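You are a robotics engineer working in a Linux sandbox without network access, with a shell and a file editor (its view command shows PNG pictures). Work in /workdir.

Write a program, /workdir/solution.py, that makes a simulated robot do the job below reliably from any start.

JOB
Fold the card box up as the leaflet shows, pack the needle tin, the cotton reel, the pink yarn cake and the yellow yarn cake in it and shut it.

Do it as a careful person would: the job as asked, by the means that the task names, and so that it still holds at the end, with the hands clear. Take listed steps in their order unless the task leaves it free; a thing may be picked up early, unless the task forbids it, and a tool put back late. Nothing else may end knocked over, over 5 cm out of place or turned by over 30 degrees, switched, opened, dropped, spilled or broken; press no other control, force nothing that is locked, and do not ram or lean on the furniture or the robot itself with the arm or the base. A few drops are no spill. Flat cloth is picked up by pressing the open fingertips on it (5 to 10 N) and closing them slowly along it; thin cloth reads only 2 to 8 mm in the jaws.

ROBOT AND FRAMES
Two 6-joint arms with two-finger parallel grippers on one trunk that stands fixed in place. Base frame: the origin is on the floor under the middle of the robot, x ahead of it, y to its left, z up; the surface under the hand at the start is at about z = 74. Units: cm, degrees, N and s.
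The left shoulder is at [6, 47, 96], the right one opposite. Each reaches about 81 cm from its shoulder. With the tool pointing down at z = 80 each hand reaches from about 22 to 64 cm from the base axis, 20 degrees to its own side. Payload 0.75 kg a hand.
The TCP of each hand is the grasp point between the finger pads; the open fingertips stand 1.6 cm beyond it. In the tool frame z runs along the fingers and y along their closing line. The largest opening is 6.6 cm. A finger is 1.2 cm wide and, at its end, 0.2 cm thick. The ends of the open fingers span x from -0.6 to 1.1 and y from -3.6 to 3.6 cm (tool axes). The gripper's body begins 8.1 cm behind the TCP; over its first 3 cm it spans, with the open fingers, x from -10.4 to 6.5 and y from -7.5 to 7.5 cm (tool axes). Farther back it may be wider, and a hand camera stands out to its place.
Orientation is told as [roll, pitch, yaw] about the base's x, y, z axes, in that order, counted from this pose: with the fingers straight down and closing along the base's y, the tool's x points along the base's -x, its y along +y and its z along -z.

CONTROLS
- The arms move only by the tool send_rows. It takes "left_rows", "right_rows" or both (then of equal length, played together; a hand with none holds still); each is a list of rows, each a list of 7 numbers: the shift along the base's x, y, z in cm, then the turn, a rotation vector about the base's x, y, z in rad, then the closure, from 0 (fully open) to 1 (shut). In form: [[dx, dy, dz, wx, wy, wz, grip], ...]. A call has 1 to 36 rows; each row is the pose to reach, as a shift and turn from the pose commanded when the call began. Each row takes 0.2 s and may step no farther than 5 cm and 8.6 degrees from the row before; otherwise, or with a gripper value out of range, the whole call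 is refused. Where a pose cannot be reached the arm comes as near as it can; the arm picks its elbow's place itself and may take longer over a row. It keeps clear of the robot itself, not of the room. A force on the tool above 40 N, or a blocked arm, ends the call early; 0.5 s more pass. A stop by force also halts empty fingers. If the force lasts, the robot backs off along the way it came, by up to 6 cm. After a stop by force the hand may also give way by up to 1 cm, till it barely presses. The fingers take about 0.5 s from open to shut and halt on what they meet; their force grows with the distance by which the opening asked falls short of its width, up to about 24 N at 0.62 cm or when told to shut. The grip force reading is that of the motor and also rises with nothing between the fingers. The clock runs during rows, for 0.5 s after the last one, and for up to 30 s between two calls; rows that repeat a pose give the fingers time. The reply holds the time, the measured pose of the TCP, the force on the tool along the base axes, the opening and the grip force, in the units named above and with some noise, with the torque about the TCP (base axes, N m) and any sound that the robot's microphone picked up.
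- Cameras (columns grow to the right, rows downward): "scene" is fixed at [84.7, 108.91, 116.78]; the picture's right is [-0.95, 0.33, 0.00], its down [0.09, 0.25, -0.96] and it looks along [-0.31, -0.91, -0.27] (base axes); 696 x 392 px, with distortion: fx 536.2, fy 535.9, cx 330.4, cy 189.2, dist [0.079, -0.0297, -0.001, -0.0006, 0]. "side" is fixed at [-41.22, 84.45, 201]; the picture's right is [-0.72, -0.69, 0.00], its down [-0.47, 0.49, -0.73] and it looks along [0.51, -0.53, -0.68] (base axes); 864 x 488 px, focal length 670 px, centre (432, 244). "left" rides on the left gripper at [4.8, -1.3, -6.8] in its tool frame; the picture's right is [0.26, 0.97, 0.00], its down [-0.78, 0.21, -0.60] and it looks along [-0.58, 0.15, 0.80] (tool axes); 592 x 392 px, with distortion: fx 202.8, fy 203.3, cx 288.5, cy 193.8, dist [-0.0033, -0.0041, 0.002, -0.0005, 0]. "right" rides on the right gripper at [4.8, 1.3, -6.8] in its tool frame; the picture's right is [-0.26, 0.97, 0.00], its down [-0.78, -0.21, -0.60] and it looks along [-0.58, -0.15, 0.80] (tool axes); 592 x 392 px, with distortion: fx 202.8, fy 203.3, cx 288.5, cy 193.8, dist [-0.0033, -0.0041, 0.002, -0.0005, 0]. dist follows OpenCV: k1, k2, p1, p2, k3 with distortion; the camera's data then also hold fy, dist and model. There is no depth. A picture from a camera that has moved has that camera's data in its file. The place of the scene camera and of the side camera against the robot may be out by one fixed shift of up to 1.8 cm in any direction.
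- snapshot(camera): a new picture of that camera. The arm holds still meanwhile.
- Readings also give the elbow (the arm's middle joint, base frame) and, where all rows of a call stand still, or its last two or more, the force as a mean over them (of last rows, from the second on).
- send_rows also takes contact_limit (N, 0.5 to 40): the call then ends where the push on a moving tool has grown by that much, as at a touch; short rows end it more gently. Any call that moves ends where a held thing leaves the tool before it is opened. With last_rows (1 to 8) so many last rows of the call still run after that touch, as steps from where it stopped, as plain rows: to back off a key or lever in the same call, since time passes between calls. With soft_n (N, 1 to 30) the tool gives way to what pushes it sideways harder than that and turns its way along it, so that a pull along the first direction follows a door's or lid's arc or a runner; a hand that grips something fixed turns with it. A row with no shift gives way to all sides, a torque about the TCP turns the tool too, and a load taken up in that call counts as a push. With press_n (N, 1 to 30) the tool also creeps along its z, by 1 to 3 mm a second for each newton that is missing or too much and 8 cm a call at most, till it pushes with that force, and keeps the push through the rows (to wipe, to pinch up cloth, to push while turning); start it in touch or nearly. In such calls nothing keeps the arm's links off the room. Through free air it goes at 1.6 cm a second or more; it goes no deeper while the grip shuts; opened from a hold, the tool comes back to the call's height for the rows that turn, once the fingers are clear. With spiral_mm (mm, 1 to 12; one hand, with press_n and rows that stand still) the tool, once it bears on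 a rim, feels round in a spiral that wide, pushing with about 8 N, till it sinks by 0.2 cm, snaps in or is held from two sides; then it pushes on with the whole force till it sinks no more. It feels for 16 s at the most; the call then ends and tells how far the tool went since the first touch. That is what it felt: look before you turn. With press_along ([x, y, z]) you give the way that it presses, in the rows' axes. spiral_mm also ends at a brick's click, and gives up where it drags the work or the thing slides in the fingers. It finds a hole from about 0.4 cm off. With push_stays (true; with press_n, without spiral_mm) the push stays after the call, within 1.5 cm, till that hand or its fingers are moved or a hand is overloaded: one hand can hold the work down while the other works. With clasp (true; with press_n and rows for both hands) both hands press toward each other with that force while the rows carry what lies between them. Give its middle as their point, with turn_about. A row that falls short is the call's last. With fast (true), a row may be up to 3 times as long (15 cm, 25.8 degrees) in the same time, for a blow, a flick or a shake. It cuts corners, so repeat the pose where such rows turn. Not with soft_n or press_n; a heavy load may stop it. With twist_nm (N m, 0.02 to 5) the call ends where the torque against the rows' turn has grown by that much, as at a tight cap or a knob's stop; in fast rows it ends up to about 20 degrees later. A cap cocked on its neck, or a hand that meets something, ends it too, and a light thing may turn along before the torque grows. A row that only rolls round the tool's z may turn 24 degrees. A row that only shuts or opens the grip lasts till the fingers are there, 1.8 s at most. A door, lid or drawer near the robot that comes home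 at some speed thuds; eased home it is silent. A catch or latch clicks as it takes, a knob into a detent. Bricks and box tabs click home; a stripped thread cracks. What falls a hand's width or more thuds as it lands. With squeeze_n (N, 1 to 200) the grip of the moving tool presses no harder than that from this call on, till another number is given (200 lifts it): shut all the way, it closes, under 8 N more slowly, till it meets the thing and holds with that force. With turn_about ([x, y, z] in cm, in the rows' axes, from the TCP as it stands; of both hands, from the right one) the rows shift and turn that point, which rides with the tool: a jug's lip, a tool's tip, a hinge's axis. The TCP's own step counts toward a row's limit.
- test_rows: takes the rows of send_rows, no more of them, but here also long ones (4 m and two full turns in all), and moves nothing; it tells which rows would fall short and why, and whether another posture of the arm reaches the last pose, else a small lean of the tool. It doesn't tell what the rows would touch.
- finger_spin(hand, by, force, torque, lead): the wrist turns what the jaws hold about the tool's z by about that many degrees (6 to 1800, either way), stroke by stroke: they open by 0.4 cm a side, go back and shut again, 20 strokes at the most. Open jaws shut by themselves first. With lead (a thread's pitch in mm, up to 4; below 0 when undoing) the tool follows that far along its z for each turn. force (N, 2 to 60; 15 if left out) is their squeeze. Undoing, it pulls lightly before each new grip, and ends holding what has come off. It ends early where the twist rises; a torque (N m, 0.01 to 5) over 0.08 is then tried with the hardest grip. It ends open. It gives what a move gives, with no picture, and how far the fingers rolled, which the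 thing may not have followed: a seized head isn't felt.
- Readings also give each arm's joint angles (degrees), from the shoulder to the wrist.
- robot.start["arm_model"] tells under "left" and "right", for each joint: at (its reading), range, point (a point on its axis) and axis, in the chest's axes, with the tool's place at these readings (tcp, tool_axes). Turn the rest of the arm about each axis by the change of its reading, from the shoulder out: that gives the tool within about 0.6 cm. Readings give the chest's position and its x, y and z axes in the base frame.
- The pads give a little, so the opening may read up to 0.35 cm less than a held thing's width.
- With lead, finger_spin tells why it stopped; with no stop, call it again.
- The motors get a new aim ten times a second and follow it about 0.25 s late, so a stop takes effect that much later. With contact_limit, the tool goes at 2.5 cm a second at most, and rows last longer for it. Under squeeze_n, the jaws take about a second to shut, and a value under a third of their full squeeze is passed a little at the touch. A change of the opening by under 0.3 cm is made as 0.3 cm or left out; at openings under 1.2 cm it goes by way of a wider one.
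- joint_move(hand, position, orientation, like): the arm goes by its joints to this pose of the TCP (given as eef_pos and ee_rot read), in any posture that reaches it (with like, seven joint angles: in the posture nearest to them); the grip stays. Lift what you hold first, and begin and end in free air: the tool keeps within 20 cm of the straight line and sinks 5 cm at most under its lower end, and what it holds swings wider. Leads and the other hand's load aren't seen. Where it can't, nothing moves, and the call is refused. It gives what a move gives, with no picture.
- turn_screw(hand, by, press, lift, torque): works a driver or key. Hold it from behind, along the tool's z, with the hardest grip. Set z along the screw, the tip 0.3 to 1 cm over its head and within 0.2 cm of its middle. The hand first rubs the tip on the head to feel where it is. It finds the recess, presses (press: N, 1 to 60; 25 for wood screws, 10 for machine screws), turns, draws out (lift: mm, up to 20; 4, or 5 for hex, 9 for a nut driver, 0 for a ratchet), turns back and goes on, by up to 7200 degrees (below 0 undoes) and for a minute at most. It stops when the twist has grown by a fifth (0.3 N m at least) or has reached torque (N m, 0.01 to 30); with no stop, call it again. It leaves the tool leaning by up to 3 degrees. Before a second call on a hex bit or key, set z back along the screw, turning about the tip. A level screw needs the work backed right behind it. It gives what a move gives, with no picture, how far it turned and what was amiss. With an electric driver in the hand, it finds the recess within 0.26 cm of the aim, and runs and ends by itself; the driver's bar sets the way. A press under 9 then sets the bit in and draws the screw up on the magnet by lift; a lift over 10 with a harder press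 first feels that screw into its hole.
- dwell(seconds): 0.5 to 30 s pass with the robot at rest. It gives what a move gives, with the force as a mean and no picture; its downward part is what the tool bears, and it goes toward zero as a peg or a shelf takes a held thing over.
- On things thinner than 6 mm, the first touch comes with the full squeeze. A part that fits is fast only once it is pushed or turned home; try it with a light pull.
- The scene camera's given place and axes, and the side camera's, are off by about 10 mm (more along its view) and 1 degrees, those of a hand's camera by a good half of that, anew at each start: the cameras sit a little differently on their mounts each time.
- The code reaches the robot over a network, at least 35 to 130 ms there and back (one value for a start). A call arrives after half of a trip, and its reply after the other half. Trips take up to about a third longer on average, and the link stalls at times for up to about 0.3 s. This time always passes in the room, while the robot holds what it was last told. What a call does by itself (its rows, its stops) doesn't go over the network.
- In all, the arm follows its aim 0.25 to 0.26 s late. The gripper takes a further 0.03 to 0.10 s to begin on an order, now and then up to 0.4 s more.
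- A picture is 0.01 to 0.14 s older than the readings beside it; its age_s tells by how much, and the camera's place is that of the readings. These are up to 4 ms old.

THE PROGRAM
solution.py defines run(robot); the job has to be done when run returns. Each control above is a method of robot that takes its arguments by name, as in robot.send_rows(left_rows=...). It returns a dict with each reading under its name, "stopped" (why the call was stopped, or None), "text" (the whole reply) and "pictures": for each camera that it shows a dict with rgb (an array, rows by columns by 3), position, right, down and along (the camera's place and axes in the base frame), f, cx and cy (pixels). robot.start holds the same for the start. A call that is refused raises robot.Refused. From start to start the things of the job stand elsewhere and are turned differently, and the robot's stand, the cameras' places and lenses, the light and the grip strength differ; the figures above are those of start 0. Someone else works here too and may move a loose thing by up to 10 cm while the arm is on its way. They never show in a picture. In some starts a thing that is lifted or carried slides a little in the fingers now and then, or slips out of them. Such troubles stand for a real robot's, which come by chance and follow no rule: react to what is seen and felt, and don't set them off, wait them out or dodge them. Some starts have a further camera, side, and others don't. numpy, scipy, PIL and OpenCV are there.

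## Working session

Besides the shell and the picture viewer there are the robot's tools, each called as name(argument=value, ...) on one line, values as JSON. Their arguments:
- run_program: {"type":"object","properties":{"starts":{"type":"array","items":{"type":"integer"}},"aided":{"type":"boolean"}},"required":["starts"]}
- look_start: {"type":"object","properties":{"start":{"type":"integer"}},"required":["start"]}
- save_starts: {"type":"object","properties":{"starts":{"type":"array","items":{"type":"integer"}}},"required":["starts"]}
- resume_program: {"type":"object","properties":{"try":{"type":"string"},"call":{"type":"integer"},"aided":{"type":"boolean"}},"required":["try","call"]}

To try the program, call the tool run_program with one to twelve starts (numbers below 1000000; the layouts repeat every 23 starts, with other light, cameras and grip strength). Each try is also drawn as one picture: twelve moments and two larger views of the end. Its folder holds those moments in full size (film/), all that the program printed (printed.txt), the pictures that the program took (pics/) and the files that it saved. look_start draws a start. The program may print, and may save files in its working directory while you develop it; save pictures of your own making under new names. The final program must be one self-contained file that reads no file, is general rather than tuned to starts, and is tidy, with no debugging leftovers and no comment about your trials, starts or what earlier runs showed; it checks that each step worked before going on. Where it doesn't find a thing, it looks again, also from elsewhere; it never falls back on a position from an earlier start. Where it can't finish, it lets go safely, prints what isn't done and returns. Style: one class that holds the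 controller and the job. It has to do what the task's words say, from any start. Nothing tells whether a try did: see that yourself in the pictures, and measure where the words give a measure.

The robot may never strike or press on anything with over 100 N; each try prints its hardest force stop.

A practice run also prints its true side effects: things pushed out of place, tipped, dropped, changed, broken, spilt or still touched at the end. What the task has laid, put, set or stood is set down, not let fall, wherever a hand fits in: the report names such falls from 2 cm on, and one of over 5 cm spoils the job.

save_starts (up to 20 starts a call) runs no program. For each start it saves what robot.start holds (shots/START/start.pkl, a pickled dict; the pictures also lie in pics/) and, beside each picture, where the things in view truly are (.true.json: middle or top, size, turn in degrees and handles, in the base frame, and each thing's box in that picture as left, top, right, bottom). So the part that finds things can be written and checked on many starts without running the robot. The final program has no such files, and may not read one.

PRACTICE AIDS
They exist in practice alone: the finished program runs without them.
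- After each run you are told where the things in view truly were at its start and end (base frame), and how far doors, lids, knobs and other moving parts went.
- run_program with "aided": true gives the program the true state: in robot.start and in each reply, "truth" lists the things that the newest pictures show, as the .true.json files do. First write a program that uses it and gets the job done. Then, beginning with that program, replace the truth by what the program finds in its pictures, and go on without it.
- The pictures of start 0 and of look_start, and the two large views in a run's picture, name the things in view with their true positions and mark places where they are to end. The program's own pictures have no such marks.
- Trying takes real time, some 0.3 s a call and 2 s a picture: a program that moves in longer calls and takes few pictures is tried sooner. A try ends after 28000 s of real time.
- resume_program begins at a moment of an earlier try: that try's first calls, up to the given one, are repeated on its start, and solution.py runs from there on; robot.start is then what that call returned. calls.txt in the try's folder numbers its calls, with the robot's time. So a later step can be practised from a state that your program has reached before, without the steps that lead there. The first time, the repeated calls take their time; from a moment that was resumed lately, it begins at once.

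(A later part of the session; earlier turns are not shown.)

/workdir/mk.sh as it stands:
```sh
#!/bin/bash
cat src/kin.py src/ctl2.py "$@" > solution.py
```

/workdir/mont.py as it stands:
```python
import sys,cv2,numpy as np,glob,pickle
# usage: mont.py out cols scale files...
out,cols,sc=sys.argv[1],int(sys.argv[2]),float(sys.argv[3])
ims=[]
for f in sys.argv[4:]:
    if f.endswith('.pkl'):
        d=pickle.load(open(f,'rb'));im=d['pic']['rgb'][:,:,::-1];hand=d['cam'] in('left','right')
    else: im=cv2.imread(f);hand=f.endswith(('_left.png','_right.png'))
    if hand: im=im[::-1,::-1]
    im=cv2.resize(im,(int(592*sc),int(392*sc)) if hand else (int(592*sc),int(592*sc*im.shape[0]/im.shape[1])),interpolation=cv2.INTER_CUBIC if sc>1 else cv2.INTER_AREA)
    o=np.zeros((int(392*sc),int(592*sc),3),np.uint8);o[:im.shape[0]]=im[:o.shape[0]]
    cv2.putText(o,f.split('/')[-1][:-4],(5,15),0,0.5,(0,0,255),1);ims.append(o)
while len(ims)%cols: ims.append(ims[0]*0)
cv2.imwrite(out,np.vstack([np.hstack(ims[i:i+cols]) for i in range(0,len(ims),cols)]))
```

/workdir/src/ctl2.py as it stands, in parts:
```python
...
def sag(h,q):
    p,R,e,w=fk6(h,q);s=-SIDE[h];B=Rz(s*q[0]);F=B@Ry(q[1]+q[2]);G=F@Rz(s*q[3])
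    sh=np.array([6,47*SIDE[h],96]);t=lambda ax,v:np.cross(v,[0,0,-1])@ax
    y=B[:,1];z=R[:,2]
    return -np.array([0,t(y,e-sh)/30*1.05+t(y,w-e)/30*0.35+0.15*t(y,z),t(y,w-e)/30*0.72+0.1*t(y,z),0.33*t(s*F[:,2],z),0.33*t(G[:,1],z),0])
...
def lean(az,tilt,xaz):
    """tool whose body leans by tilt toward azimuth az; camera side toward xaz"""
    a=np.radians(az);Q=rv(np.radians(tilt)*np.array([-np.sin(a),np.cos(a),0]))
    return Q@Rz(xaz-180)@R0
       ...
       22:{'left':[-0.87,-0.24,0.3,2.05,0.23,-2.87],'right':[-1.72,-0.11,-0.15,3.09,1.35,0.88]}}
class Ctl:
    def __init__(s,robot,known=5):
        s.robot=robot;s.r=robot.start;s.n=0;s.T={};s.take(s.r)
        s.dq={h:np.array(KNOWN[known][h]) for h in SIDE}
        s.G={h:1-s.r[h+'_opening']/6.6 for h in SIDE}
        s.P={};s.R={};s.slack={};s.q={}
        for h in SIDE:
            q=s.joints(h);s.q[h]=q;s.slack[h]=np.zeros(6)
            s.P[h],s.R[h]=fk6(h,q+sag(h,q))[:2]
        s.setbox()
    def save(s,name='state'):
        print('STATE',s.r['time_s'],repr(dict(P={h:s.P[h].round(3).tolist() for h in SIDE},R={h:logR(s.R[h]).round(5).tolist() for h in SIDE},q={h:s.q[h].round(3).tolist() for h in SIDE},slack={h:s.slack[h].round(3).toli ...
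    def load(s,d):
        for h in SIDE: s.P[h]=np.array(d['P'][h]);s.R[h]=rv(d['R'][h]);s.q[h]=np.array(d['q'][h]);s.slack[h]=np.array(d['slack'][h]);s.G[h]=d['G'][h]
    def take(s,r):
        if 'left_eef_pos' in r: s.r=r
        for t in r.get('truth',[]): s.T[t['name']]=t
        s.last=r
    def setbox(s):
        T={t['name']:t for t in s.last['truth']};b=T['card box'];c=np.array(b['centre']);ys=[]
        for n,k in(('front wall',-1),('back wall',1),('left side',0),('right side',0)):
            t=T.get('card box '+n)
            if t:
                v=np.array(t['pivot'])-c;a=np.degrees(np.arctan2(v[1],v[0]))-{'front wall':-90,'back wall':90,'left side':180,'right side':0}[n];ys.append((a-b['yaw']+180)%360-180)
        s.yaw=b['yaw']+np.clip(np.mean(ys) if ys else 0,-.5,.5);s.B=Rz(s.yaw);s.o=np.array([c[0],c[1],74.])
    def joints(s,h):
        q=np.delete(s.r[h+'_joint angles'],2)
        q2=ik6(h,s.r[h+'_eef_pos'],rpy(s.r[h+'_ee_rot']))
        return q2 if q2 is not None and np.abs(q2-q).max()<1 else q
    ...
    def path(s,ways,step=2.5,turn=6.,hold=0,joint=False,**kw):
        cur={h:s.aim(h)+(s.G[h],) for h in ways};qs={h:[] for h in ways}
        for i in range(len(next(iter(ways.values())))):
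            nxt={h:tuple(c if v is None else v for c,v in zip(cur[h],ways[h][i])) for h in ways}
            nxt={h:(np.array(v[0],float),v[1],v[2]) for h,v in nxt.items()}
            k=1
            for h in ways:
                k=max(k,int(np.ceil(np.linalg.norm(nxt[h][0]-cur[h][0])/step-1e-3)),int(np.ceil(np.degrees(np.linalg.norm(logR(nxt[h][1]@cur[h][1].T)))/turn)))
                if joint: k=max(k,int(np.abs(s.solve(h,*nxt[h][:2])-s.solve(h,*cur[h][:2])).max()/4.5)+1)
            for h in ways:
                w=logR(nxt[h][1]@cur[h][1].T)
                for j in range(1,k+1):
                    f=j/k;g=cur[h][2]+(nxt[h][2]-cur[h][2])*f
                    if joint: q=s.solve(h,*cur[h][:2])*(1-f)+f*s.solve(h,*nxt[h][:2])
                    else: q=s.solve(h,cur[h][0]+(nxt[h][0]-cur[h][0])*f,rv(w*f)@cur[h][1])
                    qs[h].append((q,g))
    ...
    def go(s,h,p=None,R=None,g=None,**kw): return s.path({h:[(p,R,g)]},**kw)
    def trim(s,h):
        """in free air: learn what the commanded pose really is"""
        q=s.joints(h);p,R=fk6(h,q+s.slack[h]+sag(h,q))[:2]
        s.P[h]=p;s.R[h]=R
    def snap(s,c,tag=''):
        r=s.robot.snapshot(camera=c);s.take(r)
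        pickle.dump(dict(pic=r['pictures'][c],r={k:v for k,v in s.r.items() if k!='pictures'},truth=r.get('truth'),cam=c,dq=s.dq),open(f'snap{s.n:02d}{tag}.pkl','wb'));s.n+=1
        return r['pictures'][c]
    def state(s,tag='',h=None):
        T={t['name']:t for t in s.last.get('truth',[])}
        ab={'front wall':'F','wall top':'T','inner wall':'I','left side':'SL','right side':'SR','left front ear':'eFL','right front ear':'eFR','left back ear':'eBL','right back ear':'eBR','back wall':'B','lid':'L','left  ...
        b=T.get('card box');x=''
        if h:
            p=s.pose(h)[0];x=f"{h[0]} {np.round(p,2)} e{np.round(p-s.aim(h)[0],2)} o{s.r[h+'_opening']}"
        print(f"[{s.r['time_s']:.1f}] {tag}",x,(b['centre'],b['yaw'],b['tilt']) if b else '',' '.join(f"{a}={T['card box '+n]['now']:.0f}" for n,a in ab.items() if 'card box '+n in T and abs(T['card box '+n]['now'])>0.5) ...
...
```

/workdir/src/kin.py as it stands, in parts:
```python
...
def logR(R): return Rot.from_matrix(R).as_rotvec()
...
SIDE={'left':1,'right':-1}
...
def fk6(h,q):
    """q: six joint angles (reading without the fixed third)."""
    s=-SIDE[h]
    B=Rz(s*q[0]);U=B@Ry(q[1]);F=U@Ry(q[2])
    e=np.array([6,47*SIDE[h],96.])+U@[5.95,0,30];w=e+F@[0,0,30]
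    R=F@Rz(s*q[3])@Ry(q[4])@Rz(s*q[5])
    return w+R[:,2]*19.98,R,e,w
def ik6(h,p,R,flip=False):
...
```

run_program(starts=[5], aided=true)

```text
start 5: the program ran to its end; ended at 23 s after 155 calls; force stops 1, the hardest at 56 N; side effects: pack is still touched; pack left front ear is still touched; picture: runs/009_start5/film.png
truly, at the start (base frame, cm): card box middle [39.2, -5.4, 74.1], turned 1.0 degrees; needle tin middle [43.2, -33.1, 74.9], turned -23.0 degrees; card box inside top [39.2, -5.3, 74.3], turned 1.0 degrees; cotton reel middle [59.0, -24.3, 75.1], turned -43.0 degrees; pink yarn cake middle [40.4, 35.3, 75.2], turned -104.0 degrees; yellow yarn cake middle [54.2, 32.4, 75.2], turned 89.0 degrees; card box front wall middle [39.4, -16.8, 74.1], turned to -0.0 degrees (shut 90.0, open 0.0); card box wall top middle [39.4, -19.8, 74.1], turned to -0.0 degrees (shut 90.0, open 0.0); card box inner wall middle [39.5, -22.7, 74.1], turned to -0.0 degrees (shut 90.0, open 0.0); card box left front ear middle [28.6, -16.9, 74.1], turned to -0.0 degrees (shut 90.0, open 0.0); card box right front ear middle [50.2, -16.5, 74.1], turned to -0.0 degrees (shut 90.0, open 0.0); card box left side middle [28.4, -5.6, 74.1], turned to -0.0 degrees (shut 90.0, open 0.0); card box right side middle [50.0, -5.3, 74.1], turned to -0.0 degrees (shut 90.0, open 0.0); card box left lid wing middle [29.1, 16.9, 74.1], turned to 0.0 degrees (shut 90.0, open 0.0); card box lid middle [38.9, 16.7, 74.1], turned to 0.0 degrees (shut 90.0, open 0.0); card box left back ear middle [28.2, 5.6, 74.1], turned to 0.0 degrees (shut 90.0, open 0.0)
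truly, at the end (base frame, cm): card box middle [40.2, -2.9, 74.1], turned -2.0 degrees; needle tin middle [43.2, -33.1, 74.9], turned -23.0 degrees; card box inside top [40.2, -2.8, 74.3], turned -2.0 degrees; pink yarn cake middle [40.4, 35.3, 75.2], turned -104.0 degrees; yellow yarn cake middle [54.2, 32.4, 75.2], turned 89.0 degrees; card box left front ear middle [29.0, -13.8, 74.1], turned to -0.1 degrees (shut 90.0, open 0.0); card box left side middle [29.4, -2.5, 74.2], turned to 0.0 degrees (shut 90.0, open 0.0); card box back wall middle [40.7, 8.4, 74.1], turned to 0.0 degrees (shut 90.0, open 0.0); card box wall top middle [39.6, -17.3, 74.2], turned to 0.0 degrees (shut 90.0, open 0.0); card box inner wall middle [39.5, -20.2, 74.2], turned to 0.0 degrees (shut 90.0, open 0.0); card box front wall middle [39.8, -14.3, 74.2], turned to 0.0 degrees (shut 90.0, open 0.0); card box right side middle [51.0, -3.4, 74.2], turned to 0.0 degrees (shut 90.0, open 0.0); card box left back ear middle [29.9, 8.7, 74.2], turned to 0.0 degrees (shut 90.0, open 0.0); card box right back ear middle [51.5, 7.9, 74.2], turned to 0.0 degrees (shut 90.0, open 0.0); card box right front ear middle [50.6, -14.6, 74.2], turned to 0.0 degrees (shut 90.0, open 0.0); card box lid middle [41.1, 19.2, 74.1], turned to -0.0 degrees (shut 90.0, open 0.0)
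truly, parts that move: card box front wall turns from 90 (shut) to 0 (open) degrees: -0 at the start, -0 to -0 on the way, 0 at the end; card box wall top turns from 90 (shut) to 0 (open) degrees: -0 at the start, -0 to -0 on the way, 0 at the end; card box inner wall turns from 90 (shut) to 0 (open) degrees: -0 at the start, -0 to -0 on the way, 0 at the end; card box left front ear turns from 90 (shut) to 0 (open) degrees: -0 at the start, -0.1 to -0 on the way, -0.1 at the end; card box right front ear turns from 90 (shut) to 0 (open) degrees: -0 at the start, -0 to -0 on the way, 0 at the end; card box left side turns from 90 (shut) to 0 (open) degrees: -0 at the start, -0 to -0 on the way, 0 at the end; card box right side turns from 90 (shut) to 0 (open) degrees: -0 at the start, -0 to -0 on the way, 0 at the end; card box left lid wing turns from 90 (shut) to 0 (open) degrees: 0 at the start, 0 to 0 on the way, 0 at the end
[4.0]  l [-0.02  8.   12.04] e[-0.02 -0.    0.04] o0.0 ([39.2, -5.4, 74.1], 1.0, 0) 
[4.0]  r [-10.61 -18.03   9.95] e[-0.11 -0.03 -0.05] o0.0 ([39.2, -5.4, 74.1], 1.0, 0) 
right hand would fall short: row 1, 2 (row 1: joint 6 at its end (1 is at the shoulder); short by 3.8 cm and 38.0 degrees; no clear posture reaches the last pose from here; it does with the tool turned by [-11.0, 11.0, 0.0] degrees about the base axes)
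1 cam +x [14.6875, 14.6875]
1 cam -x [24.3125, 23.625]
1 cam -y [25.0, 25.0]
1 cam+x lean30-y [14.6875, 14.6875]
1 cam-x lean30-y [24.3125, 24.3125]
1 cam-x lean20-x [27.0625, 27.0625]
1 cam-y lean20-x [14.6875, 14.6875]
0 cam +x [14.6875, 14.6875]
0 cam -x [24.3125, 23.625]
0 cam -y [25.0, 25.0]
0 cam+x lean30-y [14.6875, 14.6875]
0 cam-x lean30-y [24.3125, 24.3125]
0 cam-x lean20-x [27.0625, 27.0625]
0 cam-y lean20-x [14.6875, 14.6875]
[12.8] hold l [0.13 2.65 0.43] e[ 0.13 -0.35  0.73] o0.0 ([39.4, -5.7, 74.1], 1.0, 0) 
[15.4]  r [-10.48 -15.92   0.44] e[0.02 0.08 0.54] o0.0 ([39.4, -5.7, 74.1], 1.0, 0) 
  !! ['stopped in row 4 (right hand): the force on the tool passed its limit at 56 N (the readings are from after the stop); the commanded pose is now the measured one']
[16.5]  r [-10.19 -15.82   0.5 ] e[0. 0. 0.] o0.0 ([39.4, -5.8, 74.1], 1.0, 0) 
[18.1]  r [-10.22 -14.46   0.46] e[ 0.28 -0.26  0.56] o0.06 ([39.4, -5.8, 74.1], 1.0, 0) 
[18.8]  r [-10.17 -14.41   0.46] e[ 0.33 -0.61  0.56] o0.07 ([39.4, -5.8, 74.1], 1.0, 0) 
[19.6]  r [-10.09 -13.46   0.49] e[ 0.41 -0.06  0.59] o0.01 ([39.7, -5.0, 74.1], 0.0, 0) 
[20.4]  r [-10.05 -13.     0.49] e[ 0.45 -0.    0.59] o0.01 ([39.8, -4.6, 74.1], 0.0, 0) 
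[21.5]  r [-10.09 -12.04   0.48] e[ 0.41 -0.04  0.58] o0.0 ([40.0, -3.8, 74.1], -1.0, 0) 
[22.6]  r [-10.15 -10.93   0.54] e[0.35 0.07 0.64] o0.0 ([40.2, -3.0, 74.2], -2.0, 0) 
STATE 22.6 {'P': {'left': [39.842, -2.382, 76.256], 'right': [29.643, -17.341, 75.472]}, 'R': {'left': [-0.35979, 2.96917, -0.8337], 'right': [-1.79597, -1.79281, -0.72016]}, 'q': {'left': [50.61, 49.549, 78.92, 30.612, 28.911, 40.906], 'right': [34.527, 30.215, 134.932, 108.842, 35.015, 20.508]}, 'slack': {'left': [0.26, 0.54, -0.42, 0.1, -0.1, -0.22], 'right': [0.26, 0.54, -0.42, 0.1, -0.1, 0.22]}, 'G': {'left': 1.0, 'right': 1.0}}
```

```bash
cd /workdir && tail -15 runs/009_start5/calls.txt | cut -c1-300; python3 mont.py v/a.png 2 1.4 runs/009_start5/snap00.pkl runs/009_start5/snap01.pkl; python3 -c "
import pickle
d=pickle.load(open('runs/009_start5/snap00.pkl','rb'));print(d['r']['text'])"
```

```text
141 10.1 s test_rows
142 10.1 s test_rows
143 11.7 s send_rows
144 12.8 s send_rows
145 14.2 s send_rows
146 15.4 s send_rows
147 16.5 s send_rows
148 18.1 s send_rows
149 18.8 s send_rows
150 19.6 s send_rows
151 20.4 s send_rows
152 21.5 s send_rows
153 22.6 s send_rows
154 22.7 s snapshot
155 22.8 s snapshot
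time_s: 22.6
left_eef_pos: [39.81, -1.79, 75.65]
left_ee_rot: [-30.3, 2.7, 14.1]
left_force: [-0.6, 0.1, 0.6]
left_wrist_torque: [0.05, 0.06, -0.01]
left_opening: 0.0
left_grip_force: 26.1
left_joint angles: [50.4, 49.2, 0.0, 78.3, 31.4, 29.4, 40.6]
left_elbow: [22.99, 26.52, 111.1]
right_eef_pos: [29.61, -17.77, 75.69]
right_ee_rot: [1.6, 42.6, -89.1]
right_force: [-4.9, -6.6, 9.5]
right_wrist_torque: [0.06, -0.06, 0.14]
right_opening: 0.0
right_grip_force: 0.1
right_joint angles: [34.0, 29.4, 0.0, 134.8, 108.0, 35.5, 20.6]
right_elbow: [22.49, -35.9, 119.21]
right joints allow a turn about the tool's z of: [150.0, -190.0]
chest position: [-0.01, -0.0, 96.0]
chest axes: [[1.0, 0.0, 0.0001], [0.0, 1.0, 0.0], [-0.0001, 0.0, 1.0]]
stops so far: 1, the hardest at 56 N
```

View /workdir/runs/009_start5/film.png

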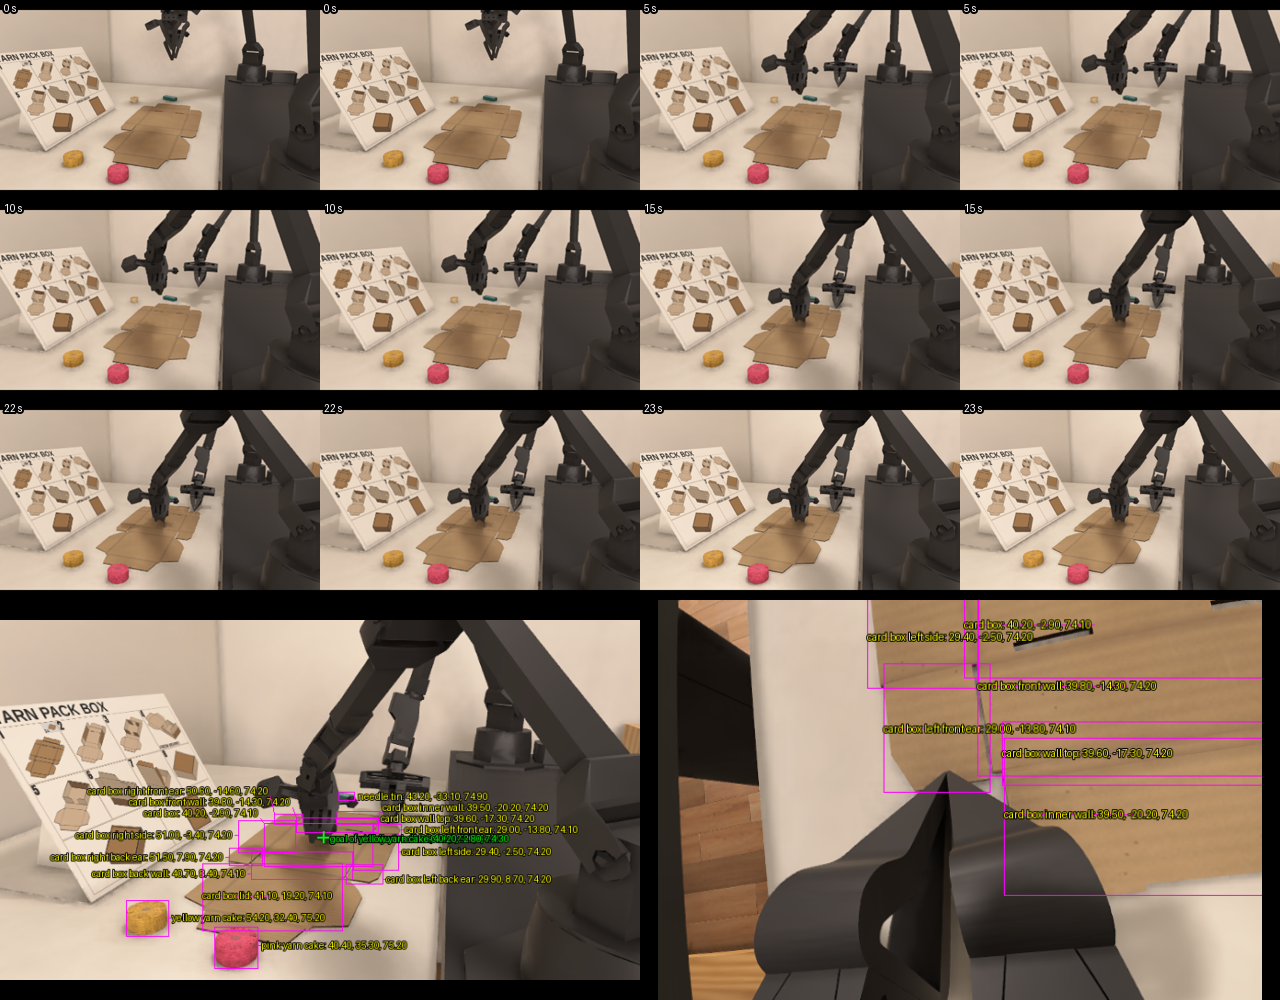

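```bash
cd /workdir && python3 - <<'EOF'
s=open('src/ctl2.py').read()
s=s.replace('''o{s.r[h+'_opening']}"''','''o{s.r[h+'_opening']} F{np.round(s.r[h+'_force']).astype(int)}"''')
open('src/ctl2.py','w').write(s)
EOF
cat > src/e6.py <<'EOF'
def run(robot):
    c=Ctl(robot);L,R='left','right'
    Rh=lean(100,20,190);Rs=lean(270,15,180)
    c.path({L:[([0,8,12],Rh,1)],R:[([5,-18,10],Rs,0)]},joint=True)
    for h in SIDE:c.trim(h)
    c.go(L,[0,3,2])
    for z in (0.6,0.2,-0.2,-0.6,-1.0,-1.5,-2.0):
        c.go(L,[0,3,z],step=0.5,hold=2);c.state('hold',L)
    off=Rs[:,1]*3.3*np.sign(Rs[2,1])
    x=0.5;e=-19.78
    c.go(R,np.array([x,e-0.8,2])+off)
    for z in (0.4,0.1,-0.2):
        c.go(R,np.array([x,e-0.8,z])+off,step=0.7,hold=2);c.state('',R)
    for d in(-0.3,0.1,0.5):
        c.go(R,np.array([x,e+d,-0.1])+off,step=0.4,hold=2);c.state('',R)
    c.state('',L)
    for z in(0.3,0.7,1.2,2.0):
        c.go(R,np.array([x,e+0.5+z*z/10,z])+off,step=0.4);c.state('',R)
    c.snap(R)
    for y,z in((-17,2.5),(-15,3),(-13,3.5),(-11,4),(-9,4)):
        c.go(R,np.array([x,y,z])+off,step=0.6);c.state('',R)
    c.snap(R);c.snap('scene');c.state('',L)
    c.save()
EOF
./mk.sh src/e6.py
```

```text
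(no output)
```

run_program(starts=[5], aided=true)

```text
start 5: the program ran to its end; ended at 34 s after 28 calls; force stops 1, the hardest at 43 N; side effects: pack is still touched; picture: runs/010_start5/film.png
truly, at the start (base frame, cm): card box middle [39.2, -5.4, 74.1], turned 1.0 degrees; needle tin middle [43.2, -33.1, 74.9], turned -23.0 degrees; card box inside top [39.2, -5.3, 74.3], turned 1.0 degrees; cotton reel middle [59.0, -24.3, 75.1], turned -43.0 degrees; pink yarn cake middle [40.4, 35.3, 75.2], turned -104.0 degrees; yellow yarn cake middle [54.2, 32.4, 75.2], turned 89.0 degrees; card box front wall middle [39.4, -16.8, 74.1], turned to -0.0 degrees (shut 90.0, open 0.0); card box wall top middle [39.4, -19.8, 74.1], turned to -0.0 degrees (shut 90.0, open 0.0); card box inner wall middle [39.5, -22.7, 74.1], turned to -0.0 degrees (shut 90.0, open 0.0); card box left front ear middle [28.6, -16.9, 74.1], turned to -0.0 degrees (shut 90.0, open 0.0); card box right front ear middle [50.2, -16.5, 74.1], turned to -0.0 degrees (shut 90.0, open 0.0); card box left side middle [28.4, -5.6, 74.1], turned to -0.0 degrees (shut 90.0, open 0.0); card box right side middle [50.0, -5.3, 74.1], turned to -0.0 degrees (shut 90.0, open 0.0); card box left lid wing middle [29.1, 16.9, 74.1], turned to 0.0 degrees (shut 90.0, open 0.0); card box lid middle [38.9, 16.7, 74.1], turned to 0.0 degrees (shut 90.0, open 0.0); card box left back ear middle [28.2, 5.6, 74.1], turned to 0.0 degrees (shut 90.0, open 0.0)
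truly, at the end (base frame, cm): card box middle [41.0, -4.7, 74.1], turned 6.0 degrees; needle tin middle [43.2, -33.1, 74.9], turned -23.0 degrees; card box inside top [41.0, -4.6, 74.3], turned 6.0 degrees; cotton reel middle [59.0, -24.3, 75.1], turned -43.0 degrees; pink yarn cake middle [40.4, 35.3, 75.2], turned -104.0 degrees; yellow yarn cake middle [54.2, 32.4, 75.2], turned 89.0 degrees; card box front wall middle [42.1, -16.0, 74.1], turned to -0.0 degrees (shut 90.0, open 0.0); card box back wall middle [39.8, 6.5, 74.2], turned to 0.0 degrees (shut 90.0, open 0.0); card box wall top middle [42.4, -19.0, 74.2], turned to 1.2 degrees (shut 90.0, open 0.0); card box right side middle [51.7, -3.7, 74.2], turned to 0.2 degrees (shut 90.0, open 0.0); card box inner wall middle [42.6, -21.5, 75.6], turned to 32.4 degrees (shut 90.0, open 0.0); card box left side middle [30.2, -5.8, 74.2], turned to 0.2 degrees (shut 90.0, open 0.0); card box left front ear middle [31.3, -17.0, 74.2], turned to 0.2 degrees (shut 90.0, open 0.0); card box right back ear middle [50.6, 7.5, 74.2], turned to 0.2 degrees (shut 90.0, open 0.0); card box left back ear middle [29.1, 5.4, 74.2], turned to 0.3 degrees (shut 90.0, open 0.0); card box right front ear middle [52.8, -14.9, 74.2], turned to 0.2 degrees (shut 90.0, open 0.0)
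truly, parts that move: card box front wall turns from 90 (shut) to 0 (open) degrees: -0 at the start, -0.2 to 2 on the way, -0 at the end; card box wall top turns from 90 (shut) to 0 (open) degrees: -0 at the start, -0 to 11.9 on the way, 1.2 at the end; card box inner wall turns from 90 (shut) to 0 (open) degrees: -0 at the start, -0 to 33.2 on the way, 32.4 at the end; card box left front ear turns from 90 (shut) to 0 (open) degrees: -0 at the start, -0 to 0.2 on the way, 0.2 at the end; card box right front ear turns from 90 (shut) to 0 (open) degrees: -0 at the start, -0 to 0.2 on the way, 0.2 at the end; card box left side turns from 90 (shut) to 0 (open) degrees: -0 at the start, -0 to 0.2 on the way, 0.2 at the end; card box right side turns from 90 (shut) to 0 (open) degrees: -0 at the start, -0 to 0.2 on the way, 0.2 at the end; card box left lid wing turns from 90 (shut) to 0 (open) degrees: 0 at the start, 0 to 0 on the way, 0 at the end
0, 0) 
[12.4] hold l [0.61 1.69 0.38] e[ 0.61 -1.31  2.38] o0.0 F[-6  9 20] ([39.8, -6.3, 74.1], 1.0, 0) 
[15.3]  r [  0.29 -17.34   1.21] e[-0.21  0.05 -0.05] o6.59 F[1 0 4] ([39.8, -6.4, 74.1], 1.0, 0) 
[16.5]  r [  0.29 -17.33   1.12] e[-0.21  0.06  0.16] o6.59 F[ 0 -2 10] ([39.8, -6.4, 74.1], 1.0, 0) 
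[17.7]  r [  0.3  -17.33   1.11] e[-0.2   0.06  0.45] o6.59 F[-4 -3 15] ([39.8, -6.4, 74.1], 1.0, 0) 
[19.0]  r [  0.35 -17.34   1.06] e[-0.15 -0.45  0.31] o6.59 F[-13 -11  15] ([39.8, -6.4, 74.1], 1.0, 0) 
[20.2]  r [  0.39 -17.34   1.04] e[-0.11 -0.85  0.28] o6.59 F[-13 -14  16] ([39.8, -6.4, 74.1], 1.0, 0) 
[21.3]  r [  0.47 -17.29   1.05] e[-0.03 -1.2   0.29] o6.59 F[-16 -16  18] ([39.8, -6.4, 74.1], 1.0, 0) 
[21.3]  l [0.71 1.66 0.39] e[ 0.71 -1.34  2.39] o0.0 F[-5  6 18] ([39.8, -6.4, 74.1], 1.0, 0) 
[22.1]  r [  0.49 -17.29   1.06] e[-0.01 -1.21 -0.1 ] o6.59 F[ -4 -10   2] ([39.8, -6.4, 74.1], 1.0, 0) 
[23.0]  r [  0.5  -17.31   1.1 ] e[ 0.   -1.26 -0.46] o6.59 F[-5 -9 -4] ([39.9, -6.4, 74.1], 1.0, 0) 
[24.1]  r [  0.53 -17.3    1.4 ] e[ 0.03 -1.35 -0.66] o6.59 F[-2 -8 -7] ([39.9, -6.4, 74.1], 1.0, 0) F=1 T=1 I=1
[25.3]  r [  0.55 -17.21   2.09] e[ 0.05 -1.52 -0.77] o6.59 F[-2 -9 -7] ([39.9, -6.4, 74.1], 2.0, 0) F=2 T=3 I=3
[26.7]  r [  1.32 -16.78   2.73] e[ 0.82 -2.97 -0.62] o6.61 F[-10 -21   5] ([40.2, -6.1, 74.1], 3.0, 0) T=9 I=9
[28.0]  r [  2.3  -15.88   3.37] e[ 1.8  -4.06 -0.48] o6.61 F[-10 -27   9] ([40.6, -5.5, 74.1], 4.0, 0) T=12 I=14
[29.4]  r [  3.06 -14.47   4.33] e[ 2.56 -4.65 -0.02] o6.61 F[-10 -30  15] ([40.9, -4.8, 74.1], 5.0, 0) T=8 I=32
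  !! ['stopped in row 4 (right hand): the force on the tool passed its limit at 43 N (the readings are from after the stop); the commanded pose is now the measured one']
[30.5]  r [  3.37 -13.55   5.38] e[0. 0. 0.] o6.59 F[1 1 3] ([41.0, -4.7, 74.1], 6.0, 0) T=1 I=33
[33.9]  r [ 0.76 -5.73  5.35] e[0.26 0.08 0.5 ] o6.59 F[-7 -7  2] ([41.0, -4.7, 74.1], 6.0, 0) T=1 I=32
[33.9]  l [1.81 2.51 0.44] e[ 1.81 -0.49  2.44] o0.0 F[-2  2  1] ([41.0, -4.7, 74.1], 6.0, 0) T=1 I=32
STATE 33.9 {'P': {'left': [39.919, -2.551, 74.71], 'right': [40.575, -11.124, 81.378]}, 'R': {'left': [-0.37346, 3.03789, -0.56744], 'right': [0.08596, 3.09081, 0.39669]}, 'q': {'left': [52.355, 54.834, 67.966, 13.764, 40.94, 57.751], 'right': [41.996, 33.482, 93.102, 13.694, 44.478, 36.348]}, 'slack': {'left': [0.26, 0.54, -0.42, 0.1, -0.1, -0.22], 'right': [0.26, 0.54, -0.42, -0.1, 0.1, 0.22]}, 'G': {'left': 1.0, 'right': 0.0}}
```

```bash
cd /workdir && head -8 runs/010_start5/printed.txt; python3 mont.py v/a.png 3 1.0 runs/010_start5/snap0*.pkl
```

```text
[5.5] hold l [0.05 2.59 0.82] e[ 0.05 -0.41  0.22] o0.0 F[-3  7  2] ([39.2, -5.4, 74.1], 1.0, 0) 
[6.7] hold l [0.04 2.63 0.41] e[ 0.04 -0.37  0.21] o0.0 F[-5  6  4] ([39.2, -5.4, 74.1], 1.0, 0) 
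[7.8] hold l [0.1  2.48 0.42] e[ 0.1  -0.52  0.62] o0.0 F[-5  8  6] ([39.2, -5.6, 74.1], 1.0, 0) 
[9.0] hold l [0.16 2.39 0.4 ] e[ 0.16 -0.61  1.  ] o0.0 F[-8 10 10] ([39.3, -5.6, 74.1], 1.0, 0) 
[10.1] hold l [0.28 2.21 0.4 ] e[ 0.28 -0.79  1.4 ] o0.0 F[-9 11 13] ([39.4, -5.8, 74.1], 1.0, 0) 
[11.3] hold l [0.43 1.97 0.42] e[ 0.43 -1.03  1.92] o0.0 F[-6  9 16] ([39.6, -6.1, 74.1], 1.0, 0) 
[12.4] hold l [0.61 1.69 0.38] e[ 0.61 -1.31  2.38] o0.0 F[-6  9 20] ([39.8, -6.3, 74.1], 1.0, 0) 
[15.3]  r [  0.29 -17.34   1.21] e[-0.21  0.05 -0.05] o6.59 F[1 0 4] ([39.8, -6.4, 74.1], 1.0, 0) 
```

View /workdir/v/a.png

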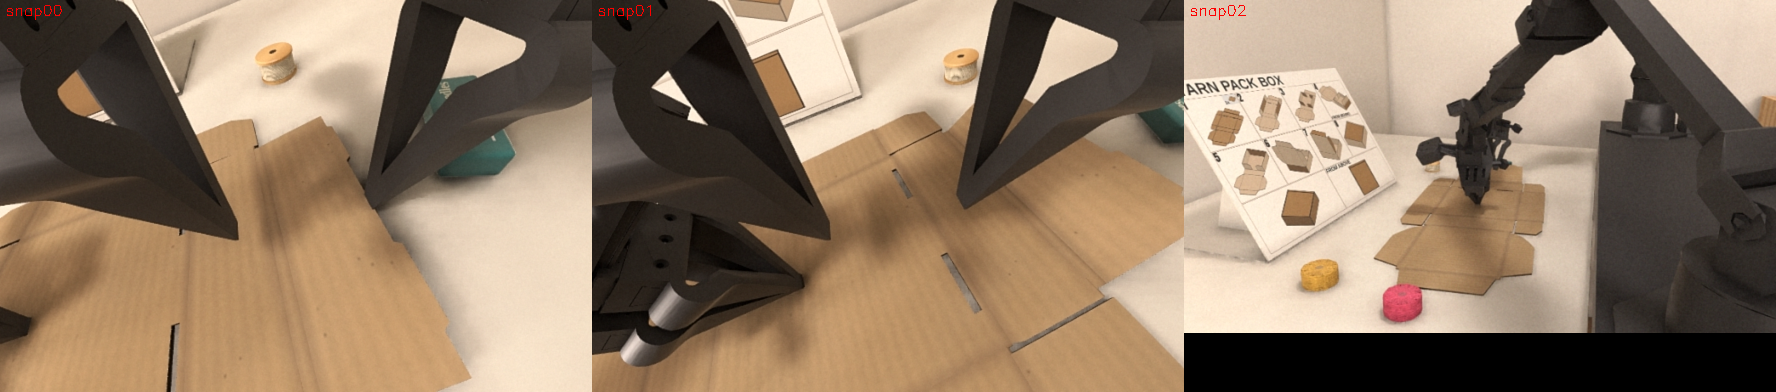

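```bash
cd /workdir && python3 - <<'EOF'
s=open('src/ctl2.py').read()
s=s.replace('''            odd=[l''','''            LOG.append({h:dict(P=s.P[h].copy(),R=s.R[h].copy(),q=s.joints(h),F=r[h+'_force'],T=r[h+'_wrist_torque'],stop=r['stopped']) for h in SIDE});pickle.dump(LOG,open('log.pkl','wb'))
            odd=[l''')
s=s.replace("class Ctl:","LOG=[]\nclass Ctl:")
s=s.replace('''                for h in ways:
                    s.q[h]=s.joints(h)''','''                for h in SIDE if r['stopped'] else ways:
                    s.q[h]=s.joints(h)''')
open('src/ctl2.py','w').write(s)
EOF
cat > src/e6.py <<'EOF'
def run(robot):
    c=Ctl(robot);L,R='left','right'
    Rh=lean(100,20,190);Rs=lean(180,8,270)
    c.path({L:[([2,8,12],Rh,1)],R:[([-10,-6,10],Rs,0)]},joint=True)
    for h in SIDE:c.trim(h)
    c.go(L,[3,6,2])
    for z in (0.6,-0.4,-1.4):
        c.go(L,[3,6,z],step=0.5,hold=2);c.state('hold',L)
    off=Rs[:,1]*3.3*np.sign(Rs[2,1])
    y=-6;e=-13.47+c.T['card box']['centre'][0]-39.2
    c.setbox();e=-13.47
    c.go(R,np.array([e-0.8,y,2])+off)
    c.go(R,np.array([e-0.8,y,0.05])+off,step=0.7,hold=2);c.state('',R)
    c.go(R,np.array([e+0.7,y,0.05])+off,step=0.4,hold=2);c.state('',R)
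    for a,r in((5,4.6),(10,4.6),(20,4.6),(30,4.5),(45,4.3),(60,4.2)):
        c.go(R,np.array([-8.15-r*np.cos(np.radians(a)),y,r*np.sin(np.radians(a))])+off,step=0.4);c.state(str(a),R)
    c.snap(R)
    for x,z in((-9.5,3.5),(-8.5,3.5),(-10.5,3.5),(-7.5,3.5),(-10.5,3.5),(-6.5,3.5),(-10.5,3.5),(-5.5,3.5),(-10.5,3.5)):
        c.go(R,np.array([x,y,z])+off,step=0.6);c.state(str(x),R)
    c.snap(R);c.snap('scene');c.state('',L)
    for i in range(2): c.take(robot.dwell(seconds=8));c.state()
    c.save()
EOF
./mk.sh src/e6.py
```

```text
(no output)
```

run_program(starts=[5], aided=true)

```text
start 5: the program ran to its end; ended at 53 s after 28 calls; force stops 0; side effects: pack is still touched; picture: runs/011_start5/film.png
truly, at the start (base frame, cm): card box middle [39.2, -5.4, 74.1], turned 1.0 degrees; needle tin middle [43.2, -33.1, 74.9], turned -23.0 degrees; card box inside top [39.2, -5.3, 74.3], turned 1.0 degrees; cotton reel middle [59.0, -24.3, 75.1], turned -43.0 degrees; pink yarn cake middle [40.4, 35.3, 75.2], turned -104.0 degrees; yellow yarn cake middle [54.2, 32.4, 75.2], turned 89.0 degrees; card box front wall middle [39.4, -16.8, 74.1], turned to -0.0 degrees (shut 90.0, open 0.0); card box wall top middle [39.4, -19.8, 74.1], turned to -0.0 degrees (shut 90.0, open 0.0); card box inner wall middle [39.5, -22.7, 74.1], turned to -0.0 degrees (shut 90.0, open 0.0); card box left front ear middle [28.6, -16.9, 74.1], turned to -0.0 degrees (shut 90.0, open 0.0); card box right front ear middle [50.2, -16.5, 74.1], turned to -0.0 degrees (shut 90.0, open 0.0); card box left side middle [28.4, -5.6, 74.1], turned to -0.0 degrees (shut 90.0, open 0.0); card box right side middle [50.0, -5.3, 74.1], turned to -0.0 degrees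 (shut 90.0, open 0.0); card box left lid wing middle [29.1, 16.9, 74.1], turned to 0.0 degrees (shut 90.0, open 0.0); card box lid middle [38.9, 16.7, 74.1], turned to 0.0 degrees (shut 90.0, open 0.0); card box left back ear middle [28.2, 5.6, 74.1], turned to 0.0 degrees (shut 90.0, open 0.0)
truly, at the end (base frame, cm): card box middle [40.0, -6.4, 74.1], turned 1.0 degrees; needle tin middle [43.2, -33.1, 74.9], turned -23.0 degrees; card box inside top [40.0, -6.2, 74.3], turned 1.0 degrees; cotton reel middle [59.0, -24.3, 75.1], turned -43.0 degrees; pink yarn cake middle [40.4, 35.3, 75.2], turned -104.0 degrees; yellow yarn cake middle [54.2, 32.4, 75.2], turned 89.0 degrees; card box back wall middle [39.7, 4.9, 74.1], turned to 0.1 degrees (shut 90.0, open 0.0); card box left side middle [29.2, -6.7, 74.2], turned to 1.1 degrees (shut 90.0, open 0.0); card box left front ear middle [29.5, -17.9, 74.2], turned to 0.0 degrees (shut 90.0, open 0.0); card box right back ear middle [50.5, 5.1, 74.2], turned to 0.1 degrees (shut 90.0, open 0.0); card box right side middle [50.8, -6.1, 74.2], turned to 0.1 degrees (shut 90.0, open 0.0); card box front wall middle [40.3, -17.7, 74.2], turned to 0.2 degrees (shut 90.0, open 0.0); card box wall top middle [40.3, -20.7, 74.2], turned to -0.0 degrees (shut 90.0, open 0.0); card box left back ear middle [28.9, 4.6, 74.2], turned to 0.1 degrees (shut 90.0, open 0.0); card box inner wall middle [40.4, -23.6, 74.2], turned to -0.0 degrees (shut 90.0, open 0.0); card box lid middle [39.4, 15.7, 74.2], turned to -0.1 degrees (shut 90.0, open 0.0)
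truly, parts that move: card box front wall turns from 90 (shut) to 0 (open) degrees: -0 at the start, -0 to 0.2 on the way, 0.2 at the end; card box wall top turns from 90 (shut) to 0 (open) degrees: -0 at the start, -0 to -0 on the way, -0 at the end; card box inner wall turns from 90 (shut) to 0 (open) degrees: -0 at the start, -0 to -0 on the way, -0 at the end; card box left front ear turns from 90 (shut) to 0 (open) degrees: -0 at the start, -0 to -0 on the way, 0 at the end; card box right front ear turns from 90 (shut) to 0 (open) degrees: -0 at the start, -0 to -0 on the way, -0 at the end; card box left side turns from 90 (shut) to 0 (open) degrees: -0 at the start, -0 to 2.6 on the way, 1.1 at the end; card box right side turns from 90 (shut) to 0 (open) degrees: -0 at the start, -0 to 0.1 on the way, 0.1 at the end; card box left lid wing turns from 90 (shut) to 0 (open) degrees: 0 at the start, 0 to 0 on the way, 0 at the end
 5.24 0.41] e[ 0.59 -0.76  1.81] o0.0 F[-9 10 16] ([39.7, -6.1, 74.1], 1.0, 0) 
[12.6]  r [-11.26  -5.88   0.57] e[-0.26  0.12  0.06] o6.59 F[-1 -3  6] ([39.7, -6.2, 74.1], 1.0, 0) 
[14.3]  r [-10.04  -5.94   0.52] e[-0.54  0.06  0.01] o6.59 F[-10 -10   8] ([39.8, -6.2, 74.1], 1.0, 0) 
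[15.1] 5 r [-9.95 -5.97  0.61] e[-0.49  0.03 -0.25] o6.59 F[-4  0 -4] ([39.8, -6.3, 74.1], 1.0, 0) SL=1
[16.0] 10 r [-9.91 -5.93  0.83] e[-0.5   0.07 -0.43] o6.59 F[-1  4 -8] ([39.9, -6.3, 74.1], 1.0, 0) SL=3
[17.2] 20 r [-9.19 -6.08  1.82] e[ 0.02 -0.08 -0.21] o6.59 F[ 0  0 -6] ([39.9, -6.3, 74.1], 1.0, 0) SL=1
[18.1] 30 r [-8.7  -6.03  2.48] e[ 0.08 -0.03 -0.23] o6.59 F[-1  0 -5] ([39.9, -6.3, 74.1], 1.0, 0) SL=1
[19.3] 45 r [-7.93 -6.09  3.27] e[-0.   -0.09 -0.23] o6.59 F[-1  0 -7] ([39.9, -6.3, 74.1], 1.0, 0) SL=1
[20.4] 60 r [-7.01 -6.05  3.93] e[-0.03 -0.05 -0.17] o6.59 F[-2  0 -5] ([39.9, -6.3, 74.1], 1.0, 0) SL=1
[21.4] -9.5 r [-6.14 -6.02  3.98] e[ 0.1  -0.02  0.02] o6.59 F[-6 -7  3] ([39.9, -6.3, 74.1], 1.0, 0) SL=1
[22.4] -8.5 r [-5.12 -5.94  4.01] e[0.11 0.06 0.05] o6.59 F[-6 -8  2] ([39.9, -6.3, 74.1], 1.0, 0) SL=1
[23.8] -10.5 r [-7.21 -6.06  3.72] e[ 0.02 -0.06 -0.24] o6.59 F[ 6  8 -5] ([39.9, -6.3, 74.1], 1.0, 0) SL=1
[25.3] -7.5 r [-4.14 -6.    4.05] e[ 0.09 -0.    0.09] o6.59 F[-8 -7  2] ([39.9, -6.3, 74.1], 1.0, 0) SL=1
[27.1] -10.5 r [-7.26 -6.08  3.74] e[-0.03 -0.08 -0.22] o6.59 F[ 6  8 -5] ([40.0, -6.3, 74.1], 1.0, 0) SL=1
[29.0] -6.5 r [-3.16 -5.99  4.04] e[0.07 0.01 0.08] o6.59 F[-6 -7  2] ([40.0, -6.3, 74.1], 1.0, 0) SL=1
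[31.0] -10.5 r [-7.19 -6.12  3.84] e[ 0.04 -0.12 -0.12] o6.59 F[ 7  8 -5] ([40.0, -6.3, 74.1], 1.0, 0) SL=1
[33.3] -5.5 r [-2.13 -6.04  4.08] e[ 0.11 -0.04  0.12] o6.59 F[-6 -8  2] ([40.0, -6.4, 74.1], 1.0, 0) SL=1
[35.7] -10.5 r [-7.24 -6.01  3.69] e[-0.01 -0.01 -0.27] o6.59 F[ 6  8 -5] ([40.0, -6.4, 74.1], 1.0, 0) SL=1
[35.7]  l [3.29 5.75 0.42] e[ 0.79 -0.96  1.82] o0.0 F[-3  4 14] ([40.0, -6.4, 74.1], 1.0, 0) SL=1
[44.4]   ([40.0, -6.4, 74.1], 1.0, 0) SL=1
[52.9]   ([40.0, -6.4, 74.1], 1.0, 0) SL=1
STATE 52.9 {'P': {'left': [42.917, 0.537, 75.286], 'right': [32.553, -11.549, 80.748]}, 'R': {'left': [-0.37235, 3.03741, -0.56657], 'right': [-2.1432, 2.13048, -0.13215]}, 'q': {'left': [47.768, 53.261, 69.904, 15.783, 41.569, 51.833], 'right': [55.678, 29.328, 102.197, -8.627, 44.902, -28.69]}, 'slack': {'left': [0.26, 0.54, -0.42, 0.1, -0.1, -0.22], 'right': [0.26, -0.54, 0.42, -0.1, -0.1, 0.22]}, 'G': {'left': 1.0, 'right': 0.0}}
```

```bash
cd /workdir && cat > kp.py <<'EOF'
import sys,glob
exec(open('src/kin.py').read());exec(open('src/ctl2.py').read())
def jac(h,q):
    p,R=fk6(h,q)[:2];J=np.zeros((6,6))
    for i in range(6):
        d=np.zeros(6);d[i]=1e-3;p2,R2=fk6(h,q+d)[:2]
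        J[:3,i]=(p2-p)/100/np.radians(1e-3);J[3:,i]=logR(R2@R.T)/np.radians(1e-3)
    return J
X=[];Y=[]
for f in sys.argv[1:]:
  for l in pickle.load(open(f,'rb')):
    for h in SIDE:
        d=l[h];qc=ik6(h,d['P'],d['R']);q=d['q']
        X.append(qc-q-sag(h,q));Y.append(-jac(h,q).T@np.r_[d['F'],d['T']])
        print(h[0],X[-1],Y[-1])
X=np.array(X);Y=np.array(Y)
for i in range(6):
    for k,h in enumerate(SIDE):
        a=np.polyfit(np.radians(X[k::2,i]),Y[k::2,i],1);print(i,h,a,np.std(np.polyval(a,np.radians(X[k::2,i]))-Y[k::2,i]))
EOF
python3 kp.py runs/011_start5/log.pkl | awk 'NR<=30 || NR>46'
```

```text
l [-0.31  0.67 -0.39  0.31 -0.25  0.32] [-0.5  -1.05 -3.33  0.23 -2.22  0.07]
r [-0.05  0.58  0.17  0.41  0.08 -1.  ] [ 0.33  1.48  1.65  0.02  0.42 -0.18]
l [ 0.45  0.6  -0.55 -0.31 -0.12 -0.22] [-0.32 -0.86 -3.35  0.17 -2.28 -0.04]
r [ 0.25  0.47  0.35 -0.09  0.05 -0.15] [ 0.24  1.27  0.86 -0.09 -0.03 -0.19]
l [ 0.39  0.51 -0.34 -0.37 -0.16 -0.15] [-0.57 -0.84 -3.68  0.16 -2.5  -0.04]
r [ 0.25  0.48  0.28 -0.08  0.1  -0.16] [-0.27  1.28  0.89 -0.21  0.01 -0.14]
l [ 0.41  1.08  0.02 -0.49 -0.25 -0.11] [-0.19  2.02 -1.94  0.05 -2.13 -0.03]
r [ 0.21  0.44  0.29 -0.02  0.04 -0.23] [-0.32  1.57  1.4  -0.14  0.27 -0.12]
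l [ 0.38  1.87  0.34 -0.62 -0.28 -0.1 ] [-0.37  6.67  0.42 -0.27 -1.84 -0.02]
r [ 0.21  0.47  0.19 -0.02  0.11 -0.24] [ 0.12  1.1   0.76 -0.06 -0.03 -0.13]
l [ 0.38  1.83  0.43 -0.6  -0.32 -0.13] [-0.48  6.63  0.54 -0.31 -1.74 -0.04]
r [ 0.01  0.51  0.67 -0.54 -0.43  1.  ] [0.06 1.64 1.01 0.13 0.03 0.07]
l [ 0.38  1.8   0.48 -0.59 -0.35 -0.14] [ 0.2   6.76  0.74 -0.19 -1.57 -0.05]
r [-0.    0.69  0.32 -0.52 -0.11  0.98] [ 0.08  1.94 -0.05  0.07 -0.64  0.08]
l [ 0.38  1.81  0.39 -0.56 -0.11 -0.2 ] [-0.03  7.26  1.3  -0.36 -1.32 -0.09]
r [-0.74  0.67 -0.6  -0.61 -0.31  0.67] [-1.06  0.43 -4.25 -0.52 -2.54  0.08]
l [ 0.41  1.76  0.48 -0.66 -0.06 -0.11] [-0.55  6.15  0.9  -0.39 -1.29 -0.08]
r [-0.66 -0.94 -0.23 -0.63 -0.52  0.57] [-1.11 -2.39 -1.91 -0.51 -0.5  -0.05]
l [ 0.4   1.73  0.53 -0.63  0.05 -0.11] [-0.31  6.24  1.1  -0.32 -1.14 -0.06]
r [-0.76 -1.14 -0.35 -0.32 -0.05  0.18] [-1.34 -2.85 -0.57 -0.56  0.64 -0.06]
l [ 0.41  1.72  0.53 -0.73  0.14 -0.01] [-0.34  6.26  1.02 -0.34 -1.1  -0.08]
r [-0.13 -0.81 -0.45 -0.04  0.27  0.06] [-0.13 -2.62 -1.25 -0.21  0.09 -0.08]
l [ 0.41  1.71  0.55 -0.72  0.13 -0.03] [ 0.65  6.9   1.74 -0.19 -0.71 -0.05]
r [-0.08 -0.88 -0.35 -0.09  0.35  0.32] [-0.26 -2.26 -1.35 -0.21 -0.05 -0.05]
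l [ 0.41  1.69  0.58 -0.72  0.12 -0.03] [ 0.04  6.83  1.69 -0.26 -0.76 -0.02]
r [-0.1  -0.78 -0.54 -0.14  0.36  0.21] [-0.23 -3.03 -1.82 -0.22 -0.09 -0.05]
l [ 0.41  1.68  0.61 -0.72  0.1  -0.04] [ 0.66  6.69  1.6  -0.11 -0.75 -0.01]
r [-0.18 -0.72 -0.45 -0.11  0.21  0.1 ] [-0.6  -2.33 -1.36 -0.33 -0.02 -0.07]
l [ 0.41  1.68  0.61 -0.72  0.1  -0.04] [ 0.52  6.55  1.69 -0.2  -0.65 -0.05]
r [ 0.01  0.56 -0.39 -0.35  0.19  0.45] [ 0.19 -0.23 -2.91 -0.08 -1.76 -0.07]
0 left [39.62 -0.29] 0.3896861382749743
0 right [61.46 -0.15] 0.2938891682184423
1 left [381.28  -4.71] 0.5961683596290993
1 right [98.1  -0.31] 0.968186887431931
2 left [283.56  -1.38] 0.3353470103128307
2 right [262.53  -0.5 ] 1.2263529552095254
3 left [36.04  0.17] 0.11627675249654432
3 right [ 7.66 -0.09] 0.22580588288565911
4 left [195.89  -1.  ] 0.4305499920952666
4 right [35.32 -0.19] 1.2418212639798671
5 left [12.07 -0.03] 0.024310437329604792
5 right [ 8.57 -0.09] 0.04369777567581317
```

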